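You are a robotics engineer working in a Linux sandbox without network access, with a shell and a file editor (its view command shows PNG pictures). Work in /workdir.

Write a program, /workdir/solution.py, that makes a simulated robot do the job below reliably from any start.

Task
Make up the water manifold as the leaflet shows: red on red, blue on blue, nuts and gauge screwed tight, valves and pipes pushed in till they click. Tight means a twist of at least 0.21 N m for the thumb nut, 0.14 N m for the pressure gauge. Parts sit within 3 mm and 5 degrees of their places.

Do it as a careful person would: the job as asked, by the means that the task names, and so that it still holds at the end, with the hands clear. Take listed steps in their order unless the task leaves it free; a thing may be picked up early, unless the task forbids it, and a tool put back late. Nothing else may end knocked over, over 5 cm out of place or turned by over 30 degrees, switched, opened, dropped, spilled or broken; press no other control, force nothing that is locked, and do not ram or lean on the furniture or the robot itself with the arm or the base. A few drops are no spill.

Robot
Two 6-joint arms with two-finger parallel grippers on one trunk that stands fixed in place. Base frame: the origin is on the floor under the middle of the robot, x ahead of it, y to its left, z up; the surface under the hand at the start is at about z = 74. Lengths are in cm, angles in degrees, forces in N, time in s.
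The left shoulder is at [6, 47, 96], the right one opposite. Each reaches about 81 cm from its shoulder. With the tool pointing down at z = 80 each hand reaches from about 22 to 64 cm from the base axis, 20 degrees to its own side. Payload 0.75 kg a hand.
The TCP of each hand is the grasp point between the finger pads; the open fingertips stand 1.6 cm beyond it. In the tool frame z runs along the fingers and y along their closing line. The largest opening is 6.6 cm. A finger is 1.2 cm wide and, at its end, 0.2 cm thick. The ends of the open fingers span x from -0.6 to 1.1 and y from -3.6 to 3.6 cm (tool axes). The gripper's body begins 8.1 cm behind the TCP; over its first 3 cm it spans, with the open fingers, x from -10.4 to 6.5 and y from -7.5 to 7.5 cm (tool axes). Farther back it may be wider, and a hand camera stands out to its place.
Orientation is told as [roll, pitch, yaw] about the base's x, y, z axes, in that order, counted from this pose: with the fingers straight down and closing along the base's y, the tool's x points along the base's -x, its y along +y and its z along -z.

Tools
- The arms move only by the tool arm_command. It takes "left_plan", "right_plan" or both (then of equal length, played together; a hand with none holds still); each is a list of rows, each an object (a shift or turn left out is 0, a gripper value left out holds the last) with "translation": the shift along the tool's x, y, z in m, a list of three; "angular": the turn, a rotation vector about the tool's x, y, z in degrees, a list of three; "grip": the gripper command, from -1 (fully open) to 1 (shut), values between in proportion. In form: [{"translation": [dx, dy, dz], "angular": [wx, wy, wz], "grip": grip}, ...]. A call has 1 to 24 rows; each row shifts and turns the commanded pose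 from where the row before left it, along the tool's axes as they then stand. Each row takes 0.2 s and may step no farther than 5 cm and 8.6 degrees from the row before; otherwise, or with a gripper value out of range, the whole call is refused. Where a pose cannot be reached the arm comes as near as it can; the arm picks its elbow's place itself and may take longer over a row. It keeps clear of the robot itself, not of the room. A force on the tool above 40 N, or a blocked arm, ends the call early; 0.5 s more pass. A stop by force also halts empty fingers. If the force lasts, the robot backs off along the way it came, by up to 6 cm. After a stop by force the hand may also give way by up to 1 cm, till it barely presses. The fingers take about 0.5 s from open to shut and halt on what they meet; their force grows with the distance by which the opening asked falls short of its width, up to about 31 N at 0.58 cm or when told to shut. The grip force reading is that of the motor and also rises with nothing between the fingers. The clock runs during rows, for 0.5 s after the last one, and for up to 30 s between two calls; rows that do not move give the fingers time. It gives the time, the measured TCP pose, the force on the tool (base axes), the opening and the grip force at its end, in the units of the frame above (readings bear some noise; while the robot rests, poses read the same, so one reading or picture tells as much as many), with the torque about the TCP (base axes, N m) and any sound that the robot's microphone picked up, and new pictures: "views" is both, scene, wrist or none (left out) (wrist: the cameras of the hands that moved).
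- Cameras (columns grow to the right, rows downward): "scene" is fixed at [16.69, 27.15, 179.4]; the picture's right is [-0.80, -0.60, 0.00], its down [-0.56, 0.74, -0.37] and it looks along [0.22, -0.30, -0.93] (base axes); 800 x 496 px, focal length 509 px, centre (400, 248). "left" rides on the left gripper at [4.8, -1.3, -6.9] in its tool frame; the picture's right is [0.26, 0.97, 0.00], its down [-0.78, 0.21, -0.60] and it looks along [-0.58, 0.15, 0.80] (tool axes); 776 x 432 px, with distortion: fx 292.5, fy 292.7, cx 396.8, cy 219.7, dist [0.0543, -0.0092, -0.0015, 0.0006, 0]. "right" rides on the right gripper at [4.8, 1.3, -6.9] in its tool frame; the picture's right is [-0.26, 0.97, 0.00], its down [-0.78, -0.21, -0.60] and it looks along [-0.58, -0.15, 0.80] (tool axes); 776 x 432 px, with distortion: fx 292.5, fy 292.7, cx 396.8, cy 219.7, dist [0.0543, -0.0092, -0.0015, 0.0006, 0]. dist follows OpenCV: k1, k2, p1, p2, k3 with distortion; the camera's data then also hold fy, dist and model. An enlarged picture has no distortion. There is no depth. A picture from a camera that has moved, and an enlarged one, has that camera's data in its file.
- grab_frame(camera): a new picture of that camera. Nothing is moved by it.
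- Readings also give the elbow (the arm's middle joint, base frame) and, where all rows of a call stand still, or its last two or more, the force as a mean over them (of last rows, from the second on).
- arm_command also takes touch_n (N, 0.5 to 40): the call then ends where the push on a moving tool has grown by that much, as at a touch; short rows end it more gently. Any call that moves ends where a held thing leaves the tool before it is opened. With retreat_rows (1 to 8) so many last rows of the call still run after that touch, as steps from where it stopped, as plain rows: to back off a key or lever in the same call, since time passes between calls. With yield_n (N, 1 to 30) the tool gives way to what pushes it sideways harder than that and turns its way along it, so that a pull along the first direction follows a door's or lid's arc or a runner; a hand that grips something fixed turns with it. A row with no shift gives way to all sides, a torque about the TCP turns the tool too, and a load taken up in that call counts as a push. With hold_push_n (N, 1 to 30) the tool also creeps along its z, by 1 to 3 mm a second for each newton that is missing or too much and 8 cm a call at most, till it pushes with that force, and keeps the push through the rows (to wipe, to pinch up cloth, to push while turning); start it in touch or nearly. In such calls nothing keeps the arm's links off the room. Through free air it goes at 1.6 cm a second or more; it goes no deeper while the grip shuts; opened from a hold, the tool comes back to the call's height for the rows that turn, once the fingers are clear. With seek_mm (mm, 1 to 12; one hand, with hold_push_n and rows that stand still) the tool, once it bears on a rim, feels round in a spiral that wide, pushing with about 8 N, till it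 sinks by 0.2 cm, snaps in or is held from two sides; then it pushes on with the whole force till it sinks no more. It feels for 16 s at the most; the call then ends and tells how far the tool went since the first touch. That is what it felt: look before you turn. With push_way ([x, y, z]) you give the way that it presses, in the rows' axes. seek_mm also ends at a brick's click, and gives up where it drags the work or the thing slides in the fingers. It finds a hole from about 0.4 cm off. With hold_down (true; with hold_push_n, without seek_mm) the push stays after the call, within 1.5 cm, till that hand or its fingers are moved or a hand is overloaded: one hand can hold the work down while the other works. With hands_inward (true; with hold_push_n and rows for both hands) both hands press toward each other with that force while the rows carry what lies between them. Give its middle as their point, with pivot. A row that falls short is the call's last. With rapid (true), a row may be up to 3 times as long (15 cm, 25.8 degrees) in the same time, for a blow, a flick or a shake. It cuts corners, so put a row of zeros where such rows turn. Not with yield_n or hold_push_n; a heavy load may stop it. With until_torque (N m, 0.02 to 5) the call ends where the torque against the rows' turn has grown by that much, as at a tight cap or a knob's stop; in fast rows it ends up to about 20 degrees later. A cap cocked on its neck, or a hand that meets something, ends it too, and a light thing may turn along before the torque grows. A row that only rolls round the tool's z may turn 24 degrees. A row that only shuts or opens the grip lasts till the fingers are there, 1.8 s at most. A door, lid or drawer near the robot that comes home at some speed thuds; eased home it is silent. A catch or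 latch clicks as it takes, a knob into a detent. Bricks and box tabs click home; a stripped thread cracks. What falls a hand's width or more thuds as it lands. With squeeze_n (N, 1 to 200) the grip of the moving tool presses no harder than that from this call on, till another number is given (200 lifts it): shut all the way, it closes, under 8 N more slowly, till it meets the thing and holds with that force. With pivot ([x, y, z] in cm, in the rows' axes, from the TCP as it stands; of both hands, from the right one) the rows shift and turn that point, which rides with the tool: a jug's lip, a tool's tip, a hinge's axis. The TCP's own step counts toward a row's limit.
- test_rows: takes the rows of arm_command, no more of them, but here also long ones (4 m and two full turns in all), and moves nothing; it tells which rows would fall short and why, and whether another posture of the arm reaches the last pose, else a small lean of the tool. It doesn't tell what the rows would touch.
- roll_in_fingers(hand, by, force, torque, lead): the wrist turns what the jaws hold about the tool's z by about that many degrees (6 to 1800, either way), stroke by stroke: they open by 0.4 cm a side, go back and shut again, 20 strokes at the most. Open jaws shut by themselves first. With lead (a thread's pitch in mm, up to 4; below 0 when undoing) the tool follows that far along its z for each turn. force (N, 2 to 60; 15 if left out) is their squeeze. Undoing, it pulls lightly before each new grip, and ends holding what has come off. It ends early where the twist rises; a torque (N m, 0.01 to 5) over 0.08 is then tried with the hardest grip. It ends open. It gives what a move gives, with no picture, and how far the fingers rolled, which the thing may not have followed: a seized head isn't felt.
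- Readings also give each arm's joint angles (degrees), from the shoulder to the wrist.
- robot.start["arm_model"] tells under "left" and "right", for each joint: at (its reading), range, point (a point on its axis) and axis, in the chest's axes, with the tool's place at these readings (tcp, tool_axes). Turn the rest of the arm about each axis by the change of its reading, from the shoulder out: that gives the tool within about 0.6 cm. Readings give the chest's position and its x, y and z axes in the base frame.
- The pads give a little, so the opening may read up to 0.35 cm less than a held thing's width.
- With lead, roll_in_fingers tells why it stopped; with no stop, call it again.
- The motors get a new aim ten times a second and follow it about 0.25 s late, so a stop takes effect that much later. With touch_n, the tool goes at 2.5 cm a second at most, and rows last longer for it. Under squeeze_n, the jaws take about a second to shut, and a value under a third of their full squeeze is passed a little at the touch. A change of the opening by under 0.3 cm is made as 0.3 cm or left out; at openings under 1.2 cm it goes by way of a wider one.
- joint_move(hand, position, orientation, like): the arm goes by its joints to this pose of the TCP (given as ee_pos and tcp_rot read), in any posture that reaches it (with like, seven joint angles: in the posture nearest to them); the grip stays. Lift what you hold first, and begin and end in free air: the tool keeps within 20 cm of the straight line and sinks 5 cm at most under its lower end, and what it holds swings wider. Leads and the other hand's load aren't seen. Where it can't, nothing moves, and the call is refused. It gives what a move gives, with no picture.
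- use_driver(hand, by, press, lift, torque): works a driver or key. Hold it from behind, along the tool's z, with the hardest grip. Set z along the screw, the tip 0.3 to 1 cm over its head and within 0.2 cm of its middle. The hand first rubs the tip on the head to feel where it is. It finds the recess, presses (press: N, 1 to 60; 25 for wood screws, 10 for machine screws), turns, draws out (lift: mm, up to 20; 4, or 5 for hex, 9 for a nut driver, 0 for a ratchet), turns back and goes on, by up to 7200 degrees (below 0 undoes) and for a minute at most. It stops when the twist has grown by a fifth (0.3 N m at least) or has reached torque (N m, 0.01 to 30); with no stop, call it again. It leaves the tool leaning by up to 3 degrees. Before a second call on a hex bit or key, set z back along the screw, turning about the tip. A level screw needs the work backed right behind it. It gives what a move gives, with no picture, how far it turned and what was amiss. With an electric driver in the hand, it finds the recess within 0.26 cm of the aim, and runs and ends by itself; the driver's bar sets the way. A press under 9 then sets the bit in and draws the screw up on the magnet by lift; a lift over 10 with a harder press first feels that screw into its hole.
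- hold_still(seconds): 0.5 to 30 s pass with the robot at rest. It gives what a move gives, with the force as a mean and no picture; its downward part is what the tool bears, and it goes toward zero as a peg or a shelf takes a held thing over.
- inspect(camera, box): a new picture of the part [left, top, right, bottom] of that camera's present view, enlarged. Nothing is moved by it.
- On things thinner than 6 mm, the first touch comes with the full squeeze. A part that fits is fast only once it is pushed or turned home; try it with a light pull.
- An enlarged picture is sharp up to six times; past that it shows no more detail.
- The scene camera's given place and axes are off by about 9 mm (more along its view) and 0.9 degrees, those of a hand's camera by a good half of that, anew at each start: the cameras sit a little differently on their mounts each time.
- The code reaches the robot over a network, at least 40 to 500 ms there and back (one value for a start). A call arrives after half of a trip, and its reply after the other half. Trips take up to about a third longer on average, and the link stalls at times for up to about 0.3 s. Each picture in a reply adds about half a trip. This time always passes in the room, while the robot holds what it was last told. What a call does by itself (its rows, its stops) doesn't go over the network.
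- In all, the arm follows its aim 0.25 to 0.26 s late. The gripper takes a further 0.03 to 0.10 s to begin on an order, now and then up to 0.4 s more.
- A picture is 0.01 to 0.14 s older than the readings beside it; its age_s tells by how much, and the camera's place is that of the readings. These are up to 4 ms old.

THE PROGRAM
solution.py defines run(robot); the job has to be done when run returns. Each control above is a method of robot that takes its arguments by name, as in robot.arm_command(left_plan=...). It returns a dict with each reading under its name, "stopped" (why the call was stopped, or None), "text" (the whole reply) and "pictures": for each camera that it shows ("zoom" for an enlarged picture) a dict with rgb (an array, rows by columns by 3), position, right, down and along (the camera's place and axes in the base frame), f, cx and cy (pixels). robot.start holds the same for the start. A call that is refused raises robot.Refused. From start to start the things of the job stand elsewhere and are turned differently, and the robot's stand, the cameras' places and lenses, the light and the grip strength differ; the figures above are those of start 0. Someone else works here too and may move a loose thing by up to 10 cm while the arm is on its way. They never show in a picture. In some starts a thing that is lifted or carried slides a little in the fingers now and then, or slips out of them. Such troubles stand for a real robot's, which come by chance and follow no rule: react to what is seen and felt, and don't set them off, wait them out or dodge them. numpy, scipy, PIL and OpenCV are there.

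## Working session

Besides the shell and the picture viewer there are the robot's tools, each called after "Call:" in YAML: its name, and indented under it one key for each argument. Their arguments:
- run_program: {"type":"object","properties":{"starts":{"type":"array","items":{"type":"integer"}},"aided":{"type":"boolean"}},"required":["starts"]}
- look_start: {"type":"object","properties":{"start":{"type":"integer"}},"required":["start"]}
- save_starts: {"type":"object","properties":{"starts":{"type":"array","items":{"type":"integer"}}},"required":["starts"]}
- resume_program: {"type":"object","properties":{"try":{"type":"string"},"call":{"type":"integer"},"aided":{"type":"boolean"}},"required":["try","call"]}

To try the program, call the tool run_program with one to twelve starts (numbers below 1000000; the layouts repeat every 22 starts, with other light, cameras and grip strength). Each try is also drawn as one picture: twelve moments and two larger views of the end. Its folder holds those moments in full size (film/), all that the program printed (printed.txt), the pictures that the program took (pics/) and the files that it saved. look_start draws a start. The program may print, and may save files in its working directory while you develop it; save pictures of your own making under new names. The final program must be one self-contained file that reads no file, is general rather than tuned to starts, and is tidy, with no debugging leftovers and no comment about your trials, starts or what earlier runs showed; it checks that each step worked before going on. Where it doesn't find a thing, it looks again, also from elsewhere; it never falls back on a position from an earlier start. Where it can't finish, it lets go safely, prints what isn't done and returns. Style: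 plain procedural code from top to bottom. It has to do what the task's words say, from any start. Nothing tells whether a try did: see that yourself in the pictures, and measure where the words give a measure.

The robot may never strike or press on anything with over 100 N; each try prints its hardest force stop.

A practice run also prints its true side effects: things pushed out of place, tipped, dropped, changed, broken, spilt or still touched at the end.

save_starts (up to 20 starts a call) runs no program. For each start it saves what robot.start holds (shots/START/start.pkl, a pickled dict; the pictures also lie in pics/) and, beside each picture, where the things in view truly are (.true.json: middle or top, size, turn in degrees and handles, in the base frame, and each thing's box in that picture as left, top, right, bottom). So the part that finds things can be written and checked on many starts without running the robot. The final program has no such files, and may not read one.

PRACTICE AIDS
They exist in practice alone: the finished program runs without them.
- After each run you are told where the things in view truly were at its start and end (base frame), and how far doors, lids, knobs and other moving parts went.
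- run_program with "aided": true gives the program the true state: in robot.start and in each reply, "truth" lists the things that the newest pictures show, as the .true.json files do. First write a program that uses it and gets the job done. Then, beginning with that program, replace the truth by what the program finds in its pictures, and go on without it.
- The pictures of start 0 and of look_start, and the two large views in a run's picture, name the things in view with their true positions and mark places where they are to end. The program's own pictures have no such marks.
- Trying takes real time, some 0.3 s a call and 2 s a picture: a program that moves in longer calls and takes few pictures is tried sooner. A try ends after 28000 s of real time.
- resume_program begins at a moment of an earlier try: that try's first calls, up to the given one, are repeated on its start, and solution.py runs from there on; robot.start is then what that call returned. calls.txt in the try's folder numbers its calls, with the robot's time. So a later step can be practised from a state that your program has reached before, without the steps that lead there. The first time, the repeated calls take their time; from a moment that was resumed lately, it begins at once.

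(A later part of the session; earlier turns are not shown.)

```bash
cd /workdir && cat src/h_hands.py
```

```text
# ---------------------------------------------------------------- where the hands truly are

OFFSETS, SAG, MOUNT, FRAME, LOCAL = slice(0, 6), slice(6, 8), slice(8, 14), slice(14, 20), slice(20, 26)
ERROR_SPREAD = np.array([1.0, 1.0, 1.2, 2.8, 1.5, 2.8, 0.3, 0.5, 0.3, 0.3, 0.5, 0.35, 0.35, 0.35,
                         1.2, 1.2, 0.5, 0.2, 0.2, 0.6, 0.07, 0.07, 0.07, 0.15, 0.15, 0.15])
LOCAL_DOUBT = np.diag(np.r_[np.zeros(LOCAL.start), ERROR_SPREAD[LOCAL] ** 2])
# For each joint: how far its friction holds it back, how much that scatters, and how much a load changes it (degrees).
PLAY, LAG_SCATTER = np.array([0.11, 1.15, 0.28, 0.12, 0.22, 0.12]), np.array([0.07, 0.12, 0.17, 0.12, 0.14, 0.13])
LAG_CHANGE = np.array([0.1, 1.2, 0.5, 0.2, 0.25, 0.1])
STIFFNESS = np.array([0.75, 2.3, 4.2, 1.36, 0.65, 0.18])  # N m per degree
TABLE_FRAME = pose((45, 0, TABLE))
OPEN, SEEN, WELL_SEEN = 6.6, 0.45, 0.62
FEET = {'header': [(-STUD_X, 0, 0), (STUD_X, 0, 0)], 'bar': [(0, -2, 0), (0, 2, 0)]}


class Setback(Exception):
    """A step did not work out."""


def read_pose(reply, name):
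    return pose(reply[name + '_ee_pos'], Rotation.from_euler('xyz', reply[name + '_tcp_rot'], True).as_matrix() @ TOOL_DOWN)


def lag_doubt(share):
    return (share * LAG_CHANGE)[:, None, None] ** 2 * np.diag([1, 0.08])


def links_of(shoulder, tool):
    """Rough cylinders round an arm's upper arm, forearm and hand."""
    points = forward(shoulder, backward(shoulder, tool)[0])[1][[1, 2, 3, 5]]
    return [make_thing('link', (radius, round(norm(end - start))), pose(start, Rotation.align_vectors([end - start], [Z])[0].as_matrix()))
            for radius, start, end in zip((6, 5, 8), points, points[1:])]


def parking_pose(shoulder, eye):
    """A drawn-in pose at the robot's side in which the arm hides little of the table from the scene camera."""
    def hidden(tool):
        return np.isfinite(cast(links_of(shoulder, tool), eye, rays)[0]).sum() // 4

    rays = unit(grid_over(np.arange(27, 75, 3), np.arange(-50, 66, 3), TABLE) - eye)
    azimuths = np.sign(shoulder[1]) * np.arange(60, 136, 15)
    return min([pose(shoulder + turn(Z * azimuth) @ (18, 0, 5), tool_rotation(azimuth)) for azimuth in azimuths], key=hidden)


def make_arm(start, name):
    """An arm: its readings, its commanded pose, its joints' friction and the errors of its readings."""
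    shoulder, read = np.add(start['chest position'], start['arm_model'][name]['point'][1]), read_pose(start, name)
    return Record(name=name, side=np.sign(shoulder[1]), shoulder=shoulder, read=read, command=read,
                  joints=backward(shoulder, read)[0], width=start[name + '_gripper_width'],
                  mount=inverse(read) @ make_view(start['pictures'][name]).pose,
                  bias=np.zeros(6), play=PLAY.copy(), lag_covariance=lag_doubt(1.0),
                  errors=np.zeros(len(ERROR_SPREAD)), covariance=np.diag(ERROR_SPREAD ** 2), held=None, hold=None,
                  parking=parking_pose(shoulder, np.array(start['pictures']['scene']['position'])), origin=None, target=None, failures=[], has_bearings=False)


def joint_errors(joints, errors):
    """How far the joints stand from their readings: a fixed offset, and a sag that grows with the reach."""
    upper, forearm = np.sin(np.radians([joints[1] + UPPER_BEND, joints[1] + joints[2]]))
    return errors[OFFSETS] + np.r_[0, errors[SAG] * (1.5 * upper + forearm - 1.8, forearm - 1), 0, 0, 0]


def tool_at(arm, joints, errors):
    tool = forward(arm.shoulder, joints + joint_errors(joints, errors))[0]
    return about(TABLE_FRAME, errors[FRAME]) @ tool @ twist_pose(errors[LOCAL])


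def tool_pose(arm):
    return tool_at(arm, arm.joints, arm.errors)


def camera_pose(arm, errors):
    return tool_at(arm, arm.joints, errors) @ arm.mount @ twist_pose(errors[MOUNT])


def true_joints(arm, tools):
    """The true joint angles that bring the tool to these poses, and the reach that is left."""
    return backward(arm.shoulder, inverse(about(TABLE_FRAME, arm.errors[FRAME])) @ tools @ inverse(twist_pose(arm.errors[LOCAL])))


def joints_to_read(arm, tool):
    joints = true_joints(arm, tool)[0]
    return joints - joint_errors(joints, arm.errors)


def take_readings(job, reply):
    job.heard += str(reply.get('heard') or '')
    for arm in job.arms:
        arm.read, arm.width = read_pose(reply, arm.name), reply[arm.name + '_gripper_width']
        before, arm.joints = arm.joints, backward(arm.shoulder, arm.read)[0]
        fading = np.ones(len(arm.errors))
        fading[LOCAL] = np.exp(-norm(arm.joints - before) / 30)
        arm.errors = arm.errors * fading
        arm.covariance = arm.covariance * np.outer(fading, fading) + np.diag((1 - fading ** 2) * ERROR_SPREAD ** 2)
        if arm.held:
            arm.held.pose = tool_pose(arm) @ arm.hold


def learn_errors(arm, view, camera, frame, things, freedoms, others, wide):
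    """Fits the things to a hand camera's view and corrects the arm's errors by it (a Kalman filter).

    camera gives that camera's pose among the things for any errors. A poor fit is tried again with a less sure hand.
    """
    def fit_with(covariance):
        expected = slope @ covariance @ slope.T
        unsure = bool((np.sqrt(np.diag(expected)) > np.repeat([0.2, 0.4], 3)).any())
        return fit(view, things, [freedom(things, frame, np.linalg.cholesky(expected))] + freedoms, others, [0] * unsure + wide)

    view.pose = camera(arm.errors)
    nudged = [camera(arm.errors + 0.01 * nudge) @ inverse(view.pose) for nudge in np.eye(len(arm.errors))]
    slope = np.array([pose_twist(inverse(frame) @ move @ frame) / 0.01 for move in nudged]).T
    result = fit_with(arm.covariance)
    if result.count > 60 and result.share < WELL_SEEN:
        second = fit_with(arm.covariance + 25 * LOCAL_DOUBT)
        debug('  second fit', result.share, second.share)  #dbg
        if second.share > max(result.share + 0.1, 0.55):
            result, arm.covariance = second, arm.covariance + 25 * LOCAL_DOUBT
    result.good = result.count > 60 and result.share > SEEN
    if result.good:
        expected = slope @ arm.covariance @ slope.T
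        gain = arm.covariance @ slope.T @ inverse(expected)
        left = 0.9 * result.covariance + 0.1 * inverse(inverse(expected) + np.diag([1e2] * 3 + [25.0] * 3))
        arm.errors = arm.errors + gain @ pose_twist(inverse(frame) @ inverse(result.moves[0]) @ frame)
        arm.covariance = arm.covariance + gain @ (left - expected) @ gain.T
        view.pose = inverse(result.moves[0]) @ view.pose
    return result


def fingers_of(arm, tool, kind='finger'):
    return [make_thing(kind, side, tool @ pose(Y * side * arm.width / 2)) for side in (-1, 1)]


def hand_view(job, arm):
    return make_view(send(job, arm, [arm.command], views='wrist')['pictures'][arm.name])


def calibrate_camera(job, arm):
    """Finds how the hand camera sits on its mount from the fingertips in its picture."""
    tips = fingers_of(arm, np.eye(4), 'fingertip')
    return learn_errors(arm, hand_view(job, arm), lambda errors: arm.mount @ twist_pose(errors[MOUNT]), np.eye(4),
                        tips, [], [], []).good


def standing(job):
    return [thing for thing in without(job.things, [arm.held for arm in job.arms]) if not is_lost(thing)]


def group_of(job, thing):
    """The thing and all that rests on it."""
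    resting = without([other for other in job.things if other.base is thing], [arm.held for arm in job.arms])
    return [thing] + [member for other in resting for member in group_of(job, other)]


def room_without(job, thing):
    return make_room(without(standing(job), group_of(job, thing)))


def top_down(job):
    """The things on the table, each before those that rest on it."""
    return [member for thing in standing(job) if thing.base is None for member in group_of(job, thing) if member.kind != 'table']


def move_group(job, thing, move):
    for member in group_of(job, thing):
        member.pose = move @ member.pose


def slack_of(thing):
    """How far a thing may lie from where it was seen last: shifts and turns about its middle."""
    if thing.kind in (*BASES, 'header', 'bar'):
        return np.array([0.25, 0.25, 0, 0, 0, 2.0 if thing.kind == 'bar' else 0.6])
    if thing.pose[2, 2] < 0.9:
        return np.array([0.3, 0.3, 0.05, 3.0, 3.0, 3.0])
    tilt, rise = 0.8 * (thing.kind != 'nut'), 0.08 * (thing.depth > 0 and not (thing.seat and thing.seat.done))
    return np.array([0.25, 0.25, rise, tilt, tilt, 5.0 * (thing.kind == 'valve')])


def look(job, arm, focus=()):
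    """Takes a picture with the hand camera and corrects the hand's pose by it, and the places of the things in focus.

    focus lists things with their slack, each before those that rest on it. Gives the view with the share of all
    edges that were found, and with that share for each thing in focus.
    """
    view, things, tool = hand_view(job, arm), standing(job), tool_pose(arm)
    arm.covariance = arm.covariance + LOCAL_DOUBT / 3
    loose, slacks = top_down(job), {id(thing): slack for thing, slack in focus}
    freedoms = [freedom(group_of(job, thing), pose(centre_of(thing)), slacks.get(id(thing), 0.35 * slack_of(thing)))
                for thing in loose]
    result = learn_errors(arm, view, lambda errors: camera_pose(arm, errors), tool, things, freedoms,
                          fingers_of(arm, tool) + [arm.held] * bool(arm.held), [1 + index_of(loose, thing) for thing, _ in focus])
    if arm.held:
        arm.held.pose = tool_pose(arm) @ arm.hold
    debug('look', result.count, result.share, base_twist(tool, tool_pose(arm)))  #dbg
    snap(view, [Record(shape=t.shape, pose=inverse(result.moves[0]) @ p) for t, p in zip(things, result.poses)], fingers_of(arm, tool_pose(arm)) + [arm.held] * bool(arm.held))  #dbg
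    view.share, view.shares = result.share * result.good, []
    for thing, _ in focus:
        group = [index_of(things, other) for other in group_of(job, thing)]
        count = result.counts[group].sum()
        view.shares.append(result.shares[group] @ result.counts[group] / count if result.good and count >= 15 else 0.0)
        found = inverse(result.moves[0]) @ result.poses[group[0]]
        debug('  focus', thing.kind, count, view.shares[-1], base_twist(thing.pose, found))  #dbg
        if min(view.shares) > SEEN:
            move_group(job, thing, found @ inverse(thing.pose))
    return view


def see_held(job, arm, view, slack=1.0):
    """Finds how the part sits between the fingers; gives the share of its edges that were found."""
    tool, part = tool_pose(arm), arm.held
    view.pose = camera_pose(arm, arm.errors)
    spread = np.c_[np.diag([0.15, 0.03, 0.15, 0.5, 2.5, 0.5]), np.r_[0, 0, 0, 2.5 * arm.hold[:3, :3] @ GRIP[part.kind][2]]]
    spread = np.linalg.cholesky(spread @ spread.T) * slack
    result = fit(view, [part], [freedom([part], tool @ pose(PAD), spread)], standing(job) + fingers_of(arm, tool), [0])
    share = result.share * (result.count >= 15)
    debug('held', result.count, share, pose_twist(inverse(tool @ pose(PAD)) @ result.moves[0] @ tool @ pose(PAD)))  #dbg
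    if share > SEEN:
        part.pose, arm.hold = result.poses[0], inverse(tool) @ result.poses[0]
    snap(view, [part], standing(job) + fingers_of(arm, tool), 'h')  #dbg
    return share


# ---------------------------------------------------------------- moving the hands

def forget_command(arm):
    """Goes on from the measured pose after the robot has changed the commanded one by itself."""
    arm.command, arm.bias, arm.lag_covariance = arm.read, np.zeros(6), lag_doubt(1.0) + np.diag([0.3, 0])


def send(job, arm, commands, grip=None, **options):
    """Plays commanded poses as rows, till their end or a stop."""
    rows = []
    for command in commands:
        twist = base_twist(arm.command, command)
        count = int(max(norm(twist[:3]) / 4.9, norm(twist[3:]) / 8.4) / (3 if options.get('rapid') else 1)) + 1
        for _ in range(count):
            before, arm.command = arm.command, twisted(arm.command, twist / count)
            step = pose_twist(inverse(before) @ arm.command)
            rows.append({'translation': (step[:3] / 100).tolist(), 'angular': step[3:].tolist()})
    if grip is not None:
        rows[0]['grip'] = grip
    for first in range(0, len(rows), 24):
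        reply = job.robot.arm_command(**{arm.name + '_plan': rows[first:first + 24]}, **options)
        take_readings(job, reply)
        reply['short'] = bool(reply['stopped']) or any('out of reach' in key for key in reply)
        if reply['short']:
            forget_command(arm)
            break
    return reply


def joint_lag(arm):
    return backward(arm.shoulder, arm.command)[0] - arm.joints


def follow(job, arm, path, free=True, **options):
    """Moves through joint readings. Each joint is commanded ahead by as much as its friction holds it back."""
    start, way, commands = arm.joints, np.zeros(6), []
    for before, joints in zip([start, *path], path):
        way = np.clip(way + (joints - before) / 0.12, -1, 1)
        commands.append(forward(arm.shoulder, np.clip(joints + arm.bias + way * arm.play, JOINT_LOW, JOINT_HIGH))[0])
    reply = send(job, arm, commands + commands[-1:], **options)
    arm.lag_covariance = arm.lag_covariance + lag_doubt(min(0.05 + np.abs(arm.joints - start).max() / 40, 1))
    if free and not reply['short']:
        debug('  lag', arm.name[0], arm.joints.round(0), way.round(0), joint_lag(arm), arm.bias, arm.held and arm.held.kind)  #dbg
        learn_lag(arm, way)
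    return reply


def learn_lag(arm, way):
    """Corrects each joint's sag and friction by how far it stayed behind its command (a Kalman filter)."""
    slope = np.c_[np.ones(6), way] * (np.abs(way) > 0.9)[:, None]
    across = np.einsum('jab,jb->ja', arm.lag_covariance, slope)
    gain = across / ((across * slope).sum(1) + LAG_SCATTER ** 2)[:, None]
    change = gain * (joint_lag(arm) - arm.bias - way * arm.play)[:, None]
    arm.bias, arm.play = arm.bias + change[:, 0], np.clip(arm.play + change[:, 1], 0.4 * PLAY, 2 * PLAY)
    arm.lag_covariance = arm.lag_covariance - gain[:, :, None] * across[:, None]


def eased(count):
    """Fractions of a way that start and end gently."""
    return 0.5 - 0.5 * np.cos(np.pi * np.arange(1, count + 1) / count)


def glide(job, arm, goal, step=1.5, **options):
    """Moves the tool along a straight line."""
    start = tool_pose(arm)
    twist = base_twist(start, goal)
    count = int(max(norm(twist[:3]) / step, norm(twist[3:]) / (3 * step))) + 1
    return follow(job, arm, [joints_to_read(arm, twisted(start, twist * share)) for share in eased(count)], **options)


def miss_of(arm, goal):
    """How far the hand, or the foot of the part in it, is from a goal in cm; height and turn count for less."""
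    tool, points = tool_pose(arm), apply(arm.hold, FEET.get(arm.held.kind, [(0, 0, 0)])) if arm.held else PAD[None]
    offsets = (apply(tool, points) - apply(goal, points)) * (1, 1, 0.4)
    return np.hypot(norm(offsets, axis=1).max(), gap(tool, goal)[1] / 15)


def settle(job, arm, goal, tolerance):
    """Glides to a goal and corrects what the readings show to be missing."""
    for _ in range(4):
        if miss_of(arm, goal) < tolerance:
            break
        glide(job, arm, goal)
        debug('  settle', miss_of(arm, goal), base_twist(goal, tool_pose(arm)))  #dbg


def grip_for(width):
    return float(np.clip(1 - 2 * width / OPEN, -1, 1))


def set_opening(job, arm, width, **options):
    return send(job, arm, [arm.command], grip=grip_for(width), **options)


def raised(arm, tool, rise):
    """The tool's pose so much higher, drawn in toward the shoulder as far as the reach asks."""
    wrist = tool[:3, 3] - HAND_LENGTH * tool[:3, 2] - arm.shoulder
    allowed = np.sqrt(max(max(norm(wrist), 56) ** 2 - (wrist[2] + rise) ** 2, 400))
    return shifted(tool, np.r_[min(allowed - norm(wrist[:2]), 0) * unit(wrist[:2]), rise])


def load_clearance(room, arm, tools, opening):
    """The gap between the room's things and the hand with what it holds."""
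    gaps = arm_clearance(room, arm, tools, opening)
    if arm.held:
        gaps = np.minimum(gaps, clearance(room, spread_out(tools @ arm.hold, skin_of(arm.held.kind, arm.held.colour)), 0.2))
    return gaps


def paced(path, tools):
    """A path of joint readings cut into rows that start and end gently."""
    lengths = np.r_[0, np.cumsum([max(np.divide(gap(a, b), (3.0, 7.5))) + 1e-6 for a, b in zip(tools, tools[1:])])]
    count = int(lengths[-1]) + 4
    speeds = np.minimum(np.minimum(np.arange(count), np.arange(count)[::-1]) + 0.5, 3)
    return np.array([np.interp(np.cumsum(speeds) / speeds.sum() * lengths[-1], lengths, column) for column in path.T]).T


def way_over(room, arm, goal):
    """The lowest way up, across and down to a tool pose that keeps well clear of the room's things."""
    start = tool_pose(arm)
    for height in max(start[2, 3], goal[2, 3]) + np.arange(0, 33, 3.0):
        up, down = (np.unwrap([joints_to_read(arm, raised(arm, end, rise)) for rise in np.linspace(0, height - end[2, 3], 8)],
                              period=360, axis=0) for end in (start, goal))
        path = np.clip(np.r_[up, np.linspace(up[-1], down[-1], 40), down[::-1]], JOINT_LOW + 2, JOINT_HIGH - 2)
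        tools = np.array([tool_at(arm, joints, arm.errors) for joints in path])
        gaps = load_clearance(room, arm, tools, arm.width)
        if load_clearance(room, arm, pose(Z * -2.0) @ tools[8:-8], arm.width).min() > 2.0 and gaps.min() > min(gaps[0], gaps[-1], 1) - 0.3:
            return paced(path, tools)
    raise Setback('no clear way for the arm was found')


def still_held(arm):
    if arm.held and arm.width < min(width_for(arm.held.kind, inverse(arm.hold)), GRIP[arm.held.kind][0]) - 0.6:
        part, arm.held = arm.held, None
        lose(part)
        raise Setback(f'the {name_of(part)} slipped out of the fingers')


def travel(job, arm, goal):
    room = make_room(standing(job))
    for _ in range(3):
        reply = follow(job, arm, way_over(room, arm, goal))
        still_held(arm)
        if not reply['short']:
            return
    raise Setback('the arm was stopped on its way')


def is_parked(arm):
    return gap(tool_pose(arm), arm.parking)[0] < 6


def park(job, arm):
    if not is_parked(arm):
        travel(job, arm, arm.parking)
    arm.target = None


def park_other(job, arm):
    park(job, without(job.arms, [arm])[0])
```

```bash
cd /workdir && cat src/i_plan.py src/m_main.py
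```

```text
# ---------------------------------------------------------------- planning grasps and hand-overs

LEAST_REACH_LEFT, RISE, NARROWING, REGRASP_COST, MAKESHIFT_COST = 2.6, 4.0, 0.7, 14.0, 25.0
LEANS = (-90, -75, -60, -50, -40, -30, -20, -10, 0, 10, 20, 30, 40, 50, 60, 75, 90)
FULL_TURN = range(0, 360, 15)
# For each kind: its width between the fingers, how much wider they open, and the axis about which it is round or long.
GRIP = {'valve': (2.45, 1.4, Z), 'pipe': (1.5, 1.7, Z), 'nut': (3.1, 1.4, Z), 'gauge': (4.8, 1.6, Z),
        'header': (2.4, 2.6, X), 'bar': (2.4, 1.4, Y), 'board': (3.04, 1.4, Z)}
# For a round part that stands on its rim: its thickness, and the radius and height at which its faces are held.
FACES = {'nut': (1.7, 0.4, 0.85), 'gauge': (2.05, 2.0, 3.22)}


def width_for(kind, holds):
    """A part's width between the fingers, for tool poses in its frame."""
    if kind in FACES:
        return np.where(np.abs(holds[..., 2, 1]) > 0.7, FACES[kind][0], GRIP[kind][0])
    if kind != 'valve':
        return np.full(holds.shape[:-2], GRIP[kind][0])
    height = (holds @ np.r_[PAD, 1])[..., 2]
    return np.select([height < 2, (height < 6) & (np.abs(holds[..., 1, 1]) > 0.79)], [1.5, 3.62], GRIP[kind][0])


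def opening_for(kind, holds):
    return width_for(kind, holds) + GRIP[kind][1]


def pinch(point, azimuth, lean, roll=0):
    """The tool's pose, in a part's frame, in which the pads meet at this point."""
    return pose(point, turn(Z * azimuth) @ turn(X * roll) @ tool_rotation(0, lean)) @ pose(-PAD)


def closes_freely(shape, tool, width):
    """Whether nothing that sticks out of the part gets between the fingers."""
    x, y, z = apply(inverse(tool), shape.edges[:, :3]).T
    x0, x1, inner, _ = finger_section(z)
    between = (z < 1.85) & (x > x0 - 0.25) & (x < x1 + 0.25) & (np.abs(y) < OPEN / 2)
    return not (between & (np.abs(y) > width / 2 + inner + 0.15)).any()


def makeshift_ways(heights, azimuths):
    """Holds with the very tips, from the side or from the foot, for a part that lies far off or near to something."""
    return [((0, 0, z) - short * pinch((0, 0, z), azimuth, lean)[:3, 2], azimuth, lean, 0, MAKESHIFT_COST + 20 * short)
            for z in heights for azimuth in azimuths for short in (0.25, 0.55)
            for lean in (*range(-150, -60, 20), *range(70, 160, 20))]


def valve_ways():
    """A valve is held beside its handle or across it, and best by the flats of its socket."""
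    beside = [((0, 0, z), azimuth, lean, 0, (lean / 25) ** 2 + (z < 6) / 2 + (azimuth % 45 == 0))
              for z in (5.9, 6.8) for azimuth in np.arange(0, 360, 22.5) for lean in LEANS[1:-1] if abs(wrap(azimuth, 180)) > 40]
    beside = [way for way in beside if closes_freely(shape_of('valve', RED), pinch(*way[:4]), GRIP['valve'][0] + 0.1)]
    across = [(turn(Z * (side + off)) @ (-0.25 * np.sign(lean), (-0.6, 0.6)[side > 0], 4.7), side + off, lean, 0,
               (lean / 35) ** 2 + (off / 15) ** 2 + 1 if abs(lean) <= 90 else MAKESHIFT_COST)
              for side in (0, 180) for off in range(-30, 31, 10) for lean in (-135, -110, *LEANS, 110, 135)]
    return beside + across + makeshift_ways((0.9, 7.1), FULL_TURN)


def end_on_cost(kind, colour, tool):
    """The hand camera can't tell the tilt of a long part that it sees end-on."""
    aside = angle_between(apply(tool, CAMERA) - Z * shape_of(kind, colour).high[2], Z)
    return (max(34 - aside, 0) / {'pipe': 9, 'valve': 13}.get(kind, np.inf)) ** 2


@cache
def grasps_of(kind, colour):
    """The ways to hold a part: tool poses in its frame with their costs, and the turns that leave the part the same."""
    spins = [np.eye(4)]
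    if kind == 'header':
        ways = [((0.3, 0, 2.5), azimuth, lean, roll, (lean / 30) ** 2 + (roll / 25) ** 2)
                for azimuth in (0, 180) for lean in LEANS[3:-3] for roll in range(-30, 31, 10)]
        ways += [((PORT_X[1], 0, 5.0), azimuth, lean, 0, 50) for azimuth in (90, 270) for lean in LEANS[2:-2]]
    elif kind == 'bar':
        spins.append(flat_pose(0, 0, 0, 180))
        ways = [((0, y, 1.15 + abs(roll) / 40), 90, lean, roll, (lean / 30) ** 2 + abs(y) / 2 + (roll / 4) ** 2)
                for y in (-3, 0, 3) for lean in LEANS[3:-3] for roll in (-14, -7, 0, 7, 14)]
    elif kind == 'board':
        ways = [((x, y, BOARD_HEIGHT + 1.2), azimuth, lean, 0, (lean / 15) ** 2) for x in (-STUD_X, STUD_X)
                for y in (-ROW_Y, ROW_Y) for azimuth in (90, 270) for lean in LEANS[4:-4]]
    elif kind == 'valve':
        ways = valve_ways()
    else:
        spins = [flat_pose(0, 0, 0, azimuth) for azimuth in FULL_TURN]
        heights = {'pipe': (6.0, 7.4), 'nut': (1.35,), 'gauge': (3.2,)}[kind]
        ways = [((0, 0, z), 0, lean, 0, (lean / 25) ** 2 + (z > 7)) for z in heights for lean in LEANS]
        ways += [((0, 0, heights[0]), 0, lean, 0, 15) for lean in (-3, 3)] * (kind in TIGHT) + makeshift_ways((heights[0] - 0.3,), (0,))
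        ways = [way for way in ways if closes_freely(shape_of(kind, colour), pinch(*way[:4]), GRIP[kind][0] + 0.1)]
        ways += [((0, -side * FACES[kind][1], FACES[kind][2]), 0, 0, side * 90, 2 * MAKESHIFT_COST) for side in (-1, 1) if kind in FACES]
    tools = np.array([pinch(*way[:4]) for way in ways])
    costs = [way[4] + end_on_cost(kind, colour, tool) for way, tool in zip(ways, tools)]
    return Record(tools=tools, costs=np.array(costs), spins=np.array(spins))


def posture_costs(arm, tools):
    """How awkward each of these tool poses is for the arm; infinite where it can't get there."""
    joints, left = true_joints(arm, tools)
    joints = joints - arm.errors[OFFSETS]
    inside = np.minimum(joints - JOINT_LOW, JOINT_HIGH - joints).min(-1)
    cost = (np.maximum(6.5 - left, 0) / 1.6) ** 2 + (np.maximum(25 - joints[..., 4], 0) / 8) ** 2
    cost += (np.maximum(25 - inside, 0) / 15) ** 2 + (np.maximum(left - 25, 0) / 6) ** 2
    beside = stand_clearance(arm, tools)
    cost += np.maximum(4.5 - beside, 0) ** 2 + (np.maximum(LEAST_REACH_LEFT + 0.8 - left, 0) / 0.25) ** 2
    cost += np.maximum(7 - inside, 0) ** 2
    return np.where((inside > 2.5) & (joints[..., 4] > 10) & (left > LEAST_REACH_LEFT) & (beside > 1.5), cost, np.inf), joints


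def reach_costs(arm, tools):
    """The cost of coming down to each of these tool poses from above; it is higher where something went wrong before."""
    (low, low_joints), (high, high_joints) = posture_costs(arm, tools), posture_costs(arm, pose(Z * RISE) @ tools)
    camera_rise = tools[..., 2, :3] @ arm.mount[:3, 2]
    cost = (low + high) / 2 + (np.maximum(camera_rise + 0.6, 0) / 0.3) ** 2
    for failed in arm.failures:
        cost += 8 * ((norm((tools - failed)[..., :3, 3], axis=-1) < 2.5) & (norm((tools - failed)[..., :3, :3], axis=(-2, -1)) < 0.45))
    return np.where(np.abs(high_joints - low_joints).max(-1) < 45, cost, np.inf)


@cache
def room_of_part(kind, colour, up):
    """A room with nothing but the part, afloat, with this direction of its own upward; and the part's pose in it."""
    at = pose(Z * (TABLE + 16), Rotation.align_vectors([Z], [up])[0].as_matrix())
    return make_room([make_thing(kind, colour, at)]), at


def own_clearance(part, at, holds):
    """The gap between a part at this pose and the open hand, at each of these tool poses in its frame."""
    room, afloat = room_of_part(part.kind, part.colour, tuple(at[2, :3].round(1)))
    return hand_clearance(room, afloat @ holds, opening_for(part.kind, holds))


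def grasp_costs(room, arm, part, at, tools):
    """The cost of taking or leaving the part, at this pose, with each of the tool poses given in its frame.

    A grasp that is only clear with the fingers less open and a little higher costs much more.
    """
    costs = reach_costs(arm, at @ tools)
    reached = np.isfinite(costs)
    if room is not None and reached.any():
        holds = tools[reached]
        openings, own_gaps = opening_for(part.kind, holds), 3 * own_clearance(part, at, holds)
        gaps = np.minimum(arm_clearance(room, arm, at @ holds, openings), own_gaps)
        extra, tight = np.where(gaps > 0.1, 1 / np.maximum(gaps, 0.2) ** 2, np.inf), (gaps <= 0.1) & (own_gaps > 0.1)
        if tight.any():
            extra[tight] = np.where(arm_clearance(room, arm, shifted(at, Z * 0.3) @ holds[tight], openings[tight] - NARROWING) > 0.1, 45, np.inf)
        costs[reached] += extra
    return costs


def make_place(base, at, depth=0.0, cost=0.0, seat=None):
    """A place for a part: on what, where on that, and how deep it has to be lowered into it."""
    return Record(base=base, at=at, depth=depth, cost=cost, seat=seat)


def pose_of(place):
    return place.base.pose @ place.at


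def can_screw(holds):
    return holds[..., 2, 2] < -0.99


def place_costs(room, arm, part, place, holds):
    """The costs of the holds (tool poses in the part's frame) at a place, for each spin of the part."""
    costs = grasp_costs(room, arm, part, pose_of(place), grasps_of(part.kind, part.colour).spins[:, None] @ holds)
    if place.seat and part.kind in TIGHT:
        costs[:, ~can_screw(holds)] += np.inf if place.seat.part else REGRASP_COST
    return costs


def free_holes(job, part):
    """The empty holes in the trays that can keep this part upright."""
    taken, places = np.array([thing.pose[:3, 3] for thing in without(standing(job), [part])]), []
    for tray in of_kind(job, 'tray') * (part.kind in SUNK):
        for kind, slot, hole in tray_slots(tray.colour):
            fits = hole and (kind != 'gauge' or part.kind == 'gauge')
            if fits and norm(taken - apply(tray.pose, slot[:3, 3]), axis=1).min() > 1.5:
                depth = SUNK[part.kind] + 1.2 * (part.kind == 'gauge' != kind)
                places += [make_place(tray, flat_pose(*slot[:2, 3], TRAY_HEIGHT - depth, yaw), depth, (kind != part.kind) / 2)
                           for yaw in range(0, 360, 45 if part.kind == 'valve' else 360)]
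    return places


def flat_rests(job, room, part):
    """Clear flat spots on the trays and on the table between them where the part can lie as it lay.

    A header is set upright, another part that stands on its head is laid on its side, and a lying part that has to
    be stood up mostly gets its top turned toward a shoulder.
    """
    (left, right), places, random = of_kind(job, 'tray'), [], np.random.default_rng(job.doubt)
    most = 100 + 50 * job.doubt
    skin, stands_up = skin_of(part.kind, part.colour), part.kind in (*SUNK, *TIGHT) and is_lying(part)
    on_head = stands_up and part.attitude[2, 2] < -0.7
    attitude = np.eye(3) if part.kind == 'header' else turn(Y * 90) if on_head else part.attitude
    if part.kind == 'valve' and stands_up:
        attitude = rolled_down(pose(rotation=turn(Y * np.copysign(90, -attitude[2, 0]))))[:3, :3]
    for attempt in range(40 * most):
        ends = [apply(tray.pose, (random.uniform(-14, 14), 0, 0)) for tray in (left, right)]
        spot = ends[0] + random.beta(0.45, 0.45) * (ends[1] - ends[0])
        toward = azimuth_of(job.arms[attempt % 2].shoulder - spot) - azimuth_of(attitude[:, 2])
        yaw = random.normal(toward, 30) if stands_up and attempt % 6 > 1 + 2 * on_head else random.uniform(0, 360)
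        at = pose(spot, turn(Z * yaw) @ attitude) @ pose(-skin.mean(0))
        points = apply(at, skin)
        tops = top_at(room, points)
        lift = Z * (tops.max() - points[:, 2].min())
        if np.ptp(tops) < 0.1 and clearance(room, points + lift + Z * 0.3) > 1.2:
            base = base_under(job, spot)
            places.append(make_place(base, inverse(base.pose) @ shifted(at, lift), cost=1 + 20 * (part.kind in SUNK and not stands_up)))
            if len(places) == most:
                break
    return places


def covers(thing, point):
    local = apply(inverse(thing.pose), point)[:2]
    return bool((local > thing.shape.low[:2]).all() and (local < thing.shape.high[:2]).all())


def base_under(job, point):
    return next((thing for thing in standing(job) if thing.kind in ('tray', 'board') and covers(thing, point)), job.things[0])


def is_lying(part):
    return part.attitude[2, 2] < 0.7


def plan_route(job, part, goals, with_rests):
    """The cheapest way to bring a part to one of the goals, by way of rests where one grasp won't do.

    Gives the first arm and grasp, and all places with the cost that is left once the part is there.
    """
    room, grasps = room_without(job, part), grasps_of(part.kind, part.colour)
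    picks = np.array([grasp_costs(room, arm, part, part.pose, grasps.spins[:, None] @ grasps.tools) for arm in job.arms])
    useful = (grasps.costs < MAKESHIFT_COST) | np.isfinite(picks).any((0, 1))
    holds, hold_costs = grasps.tools[useful], grasps.costs[useful] + job.doubt * job.random.random((2, useful.sum()))
    places = goals + (free_holes(job, part) + flat_rests(job, room, part) if with_rests else [])
    costs = np.array([[place_costs(room, arm, part, place, holds).min(0) for place in places] for arm in job.arms])
    fees = np.array([place.cost + REGRASP_COST * (index >= len(goals)) for index, place in enumerate(places)])
    left = np.where(np.arange(len(places)) < len(goals), fees, np.inf)
    for _ in range(4):
        onward = (costs + left[:, None]).min(1) + hold_costs
        left[len(goals):] = ((costs + onward[:, None]).min((0, 2)) + fees)[len(goals):]
    totals = picks[..., useful] + onward[:, None]
    arm, spin, grasp = np.unravel_index(totals.argmin(), totals.shape)
    return Record(part=part, cost=totals.min(), arm=job.arms[arm], spin=grasps.spins[spin], hold=holds[grasp],
                  places=places, left=left, room=room)


def best_route(job, parts, goals):
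    """The cheapest route of any of these parts."""
    routes = [plan_route(job, part, goals, False) for part in parts]
    if min(route.cost for route in routes) > 1.3 * REGRASP_COST and not parts[0].seat:
        routes = [plan_route(job, part, goals, True) for part in parts]
    route = min(routes, key=lambda route: route.cost)
    if not np.isfinite(route.cost):
        raise Setback(f'no way to carry the {name_of(route.part)} was found')
    return route


def best_place(arm, route):
    """Where to bring the part as it truly sits in the hand, or nearly so, and with which spin; None if nowhere."""
    holds = np.array([inverse(arm.hold), route.hold])
    doubts = [0, 8 if max(np.divide(gap(*holds), (0.8, 20))) < 1 else np.inf]
    totals = np.array([(place_costs(route.room, arm, arm.held, place, holds) + doubts).min(1) + left
                       for place, left in zip(route.places, route.left)])
    if not np.isfinite(totals).any():
        return None
    place, spin = np.unravel_index(totals.argmin(), totals.shape)
    return route.places[place], grasps_of(arm.held.kind, arm.held.colour).spins[spin]


def make_seats():
    """The parts' places on the board in the leaflet's order, each with the seat under it and how deep it goes in."""
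    def seat(kind, colour, x, y, z, depth, under=None):
        return Record(kind=kind, colour=colour, at=flat_pose(x, y, BOARD_HEIGHT + z), depth=depth, under=under,
                      part=None, fast=False, done=False)

    headers = {colour: seat('header', colour, 0, side * ROW_Y, 0, 0.94) for colour, side in SIDE.items()}
    clamped = STUD_TOP - BOARD_HEIGHT - BLOCK_HEIGHT
    bars = [seat('bar', None, x, 0, BLOCK_HEIGHT, clamped) for x in (-STUD_X, STUD_X)]
    nuts = [seat('nut', None, x, 0, BLOCK_HEIGHT + 1.2, clamped - 1.2) for x in (-STUD_X, STUD_X)]
    gauge = seat('gauge', None, GAUGE_X, ROW_Y, GAUGE_PORT_TOP - 0.8, 0.8, headers[BLUE])
    valves = [seat('valve', colour, x, side * ROW_Y, PORT_TOP - SUNK['valve'], SUNK['valve'], headers[colour])
              for colour, side in SIDE.items() for x in PORT_X]
    pipes = [seat('pipe', valve.colour, *valve.at[:2, 3], PORT_TOP + VALVE_TOP - SUNK['valve'] - 2.3, 2.3, valve) for valve in valves]
    return [*headers.values(), *bars, *nuts, gauge, *valves, *pipes]


def place_of(job, seat):
    """A seat as a place on the part under it, or on the board."""
    if seat.under:
        return make_place(seat.under.part, inverse(seat.under.at) @ seat.at, seat.depth, seat=seat)
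    return make_place(of_kind(job, 'board')[0], seat.at, seat.depth, seat=seat)


def open_seats(job):
    """The unfinished seats of the leaflet's current step."""
    unfinished = [seat for seat in job.seats if not seat.done]
    return [seat for seat in unfinished if seat.kind == unfinished[0].kind]


def parts_for(job, seat):
    """The parts that could go in a seat."""
    return [part for part in standing(job) if (part.kind, part.colour) == (seat.kind, seat.colour) and part.seat is None]


def part_for(job, seat):
    """The part that suits a seat best when the like seats get theirs too."""
    seats, parts = [other for other in open_seats(job) if other.colour == seat.colour and not other.part], parts_for(job, seat)
    costs = [[min(plan_route(job, part, [place_of(job, other)], False).cost, 2 * REGRASP_COST)
              + (norm((part.pose - pose_of(place_of(job, other)))[:3, 3]) / 20) ** 2 for part in parts] for other in seats]
    return [parts[column] for row, column in zip(*linear_sum_assignment(costs)) if seats[row] is seat]


# ---------------------------------------------------------------- the job

MOST_SETBACKS_IN_A_ROW, MOST_SETBACKS = 9, 40


def open_and_rise(job, arm):
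    """Takes the load off the hand, opens it a little and lifts it clear."""
    follow(job, arm, [arm.joints], free=False)
    set_opening(job, arm, min(arm.width + 1.4, OPEN) if arm.width > 1 else 0)
    glide(job, arm, raised(arm, tool_pose(arm), 4), step=0.8)


def put_aside(job, arm):
    """Puts the held part in a free hole, down on clear ground, or else back where it was taken."""
    part = arm.held
    glide(job, arm, raised(arm, tool_pose(arm), 3), step=0.8)
    set_opening(job, arm, 0, squeeze_n=200)
    still_held(arm)
    room = make_room(standing(job))
    places = free_holes(job, part) * (job.doubt < 4) + flat_rests(job, room, part)
    choice = best_place(arm, Record(room=room, hold=inverse(arm.hold), places=places, left=[place.cost for place in places]))
    place, spin = choice or (arm.origin, np.eye(4))
    if place.depth and job.doubt < 6:
        put(job, arm, place, spin)
        return
    travel(job, arm, raised(arm, tool_over(arm, place, spin, place.depth), 1 + SAG_MARGIN))
    settle(job, arm, tool_over(arm, place, spin, place.depth + 0.8), 0.15)
    lower(job, arm, place, spin, -0.5)
    let_go(job, arm, place)


def clear_hands(job):
    """Empties both hands safely and parks them out of the scene camera's way."""
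    for arm in job.arms:
        if arm.held and arm.held.base is None and job.doubt < 10:
            put_aside(job, arm)
        if not is_parked(arm):
            if arm.held and arm.held.base is None:
                lose(arm.held)
            arm.held = None
            open_and_rise(job, arm)
            park(job, arm)


def start_job(robot):
    job = Record(robot=robot, arms=[make_arm(robot.start, name) for name in ('left', 'right')], things=make_things(),
                 seats=make_seats(), random=np.random.default_rng(0), doubt=0, camera=None, heard='', board_placed=False)
    for arm in job.arms:
        arm.command = arm.parking
        angles = Rotation.from_matrix(arm.command[:3, :3] @ TOOL_DOWN).as_euler('xyz', True)
        take_readings(job, robot.joint_move(hand=arm.name, position=arm.command[:3, 3].tolist(), orientation=angles.tolist()))
    return job


def next_seat(job):
    """The seat to work on: one that is begun, else the one farthest from the arms, or another if that goes badly."""
    def nearness(seat):
        return not seat.part, -min(norm(pose_of(place_of(job, seat))[:3, 3] - arm.shoulder) for arm in job.arms)

    seats = sorted(open_seats(job), key=nearness)
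    return seats[job.doubt // 6 % len(seats)]


def work(job):
    """Looks at the whole table, then goes on with the leaflet's steps till all are done or one goes wrong."""
    clear_hands(job)
    survey(job)
    say('survey; lost', [name_of(thing) for thing in job.things if thing.lost])  #dbg
    if of_kind(job, 'board')[0].lost:
        raise Setback('the board is not seen')
    for arm in job.arms:
        if not arm.has_bearings:
            get_bearings(job, arm)
    for kind in {seat.kind for seat in open_seats(job)} if job.board_placed else RESTS:
        if any(thing.lost for thing in of_kind(job, kind)):
            search_with_hands(job, kind)
    if not job.board_placed:
        save_state(job)  #dbg
        place_board(job)
        return
    while open_seats(job):
        save_state(job)  #dbg
        seat = next_seat(job)
        fill(job, seat)
        job.doubt *= not seat.done


def run(robot):
    job = start_job(robot)
    for _ in range(MOST_SETBACKS):
        try:
            finished = not open_seats(job)
            work(job)
            if finished and not open_seats(job):
                break
        except Exception as setback:
            say('SETBACK', setback if isinstance(setback, Setback) else 'CRASH ' + repr(setback) + __import__('traceback').format_exc())  #dbg
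            print(f'Trying again: {setback}')
            for arm in job.arms:
                arm.failures, arm.target = arm.failures[-12:] + [arm.target] * (arm.target is not None), None
            job.doubt += 2
            if job.doubt >= 2 * MOST_SETBACKS_IN_A_ROW:
                break
    try:
        job.doubt = 6
        clear_hands(job)
    except Exception as setback:
        print(f'The hands could not be cleared: {setback}')
    missing = [name_of(seat) for seat in job.seats if not seat.done]
    print('Not done: ' + ', '.join(missing) if missing else 'The manifold is made up.')
```

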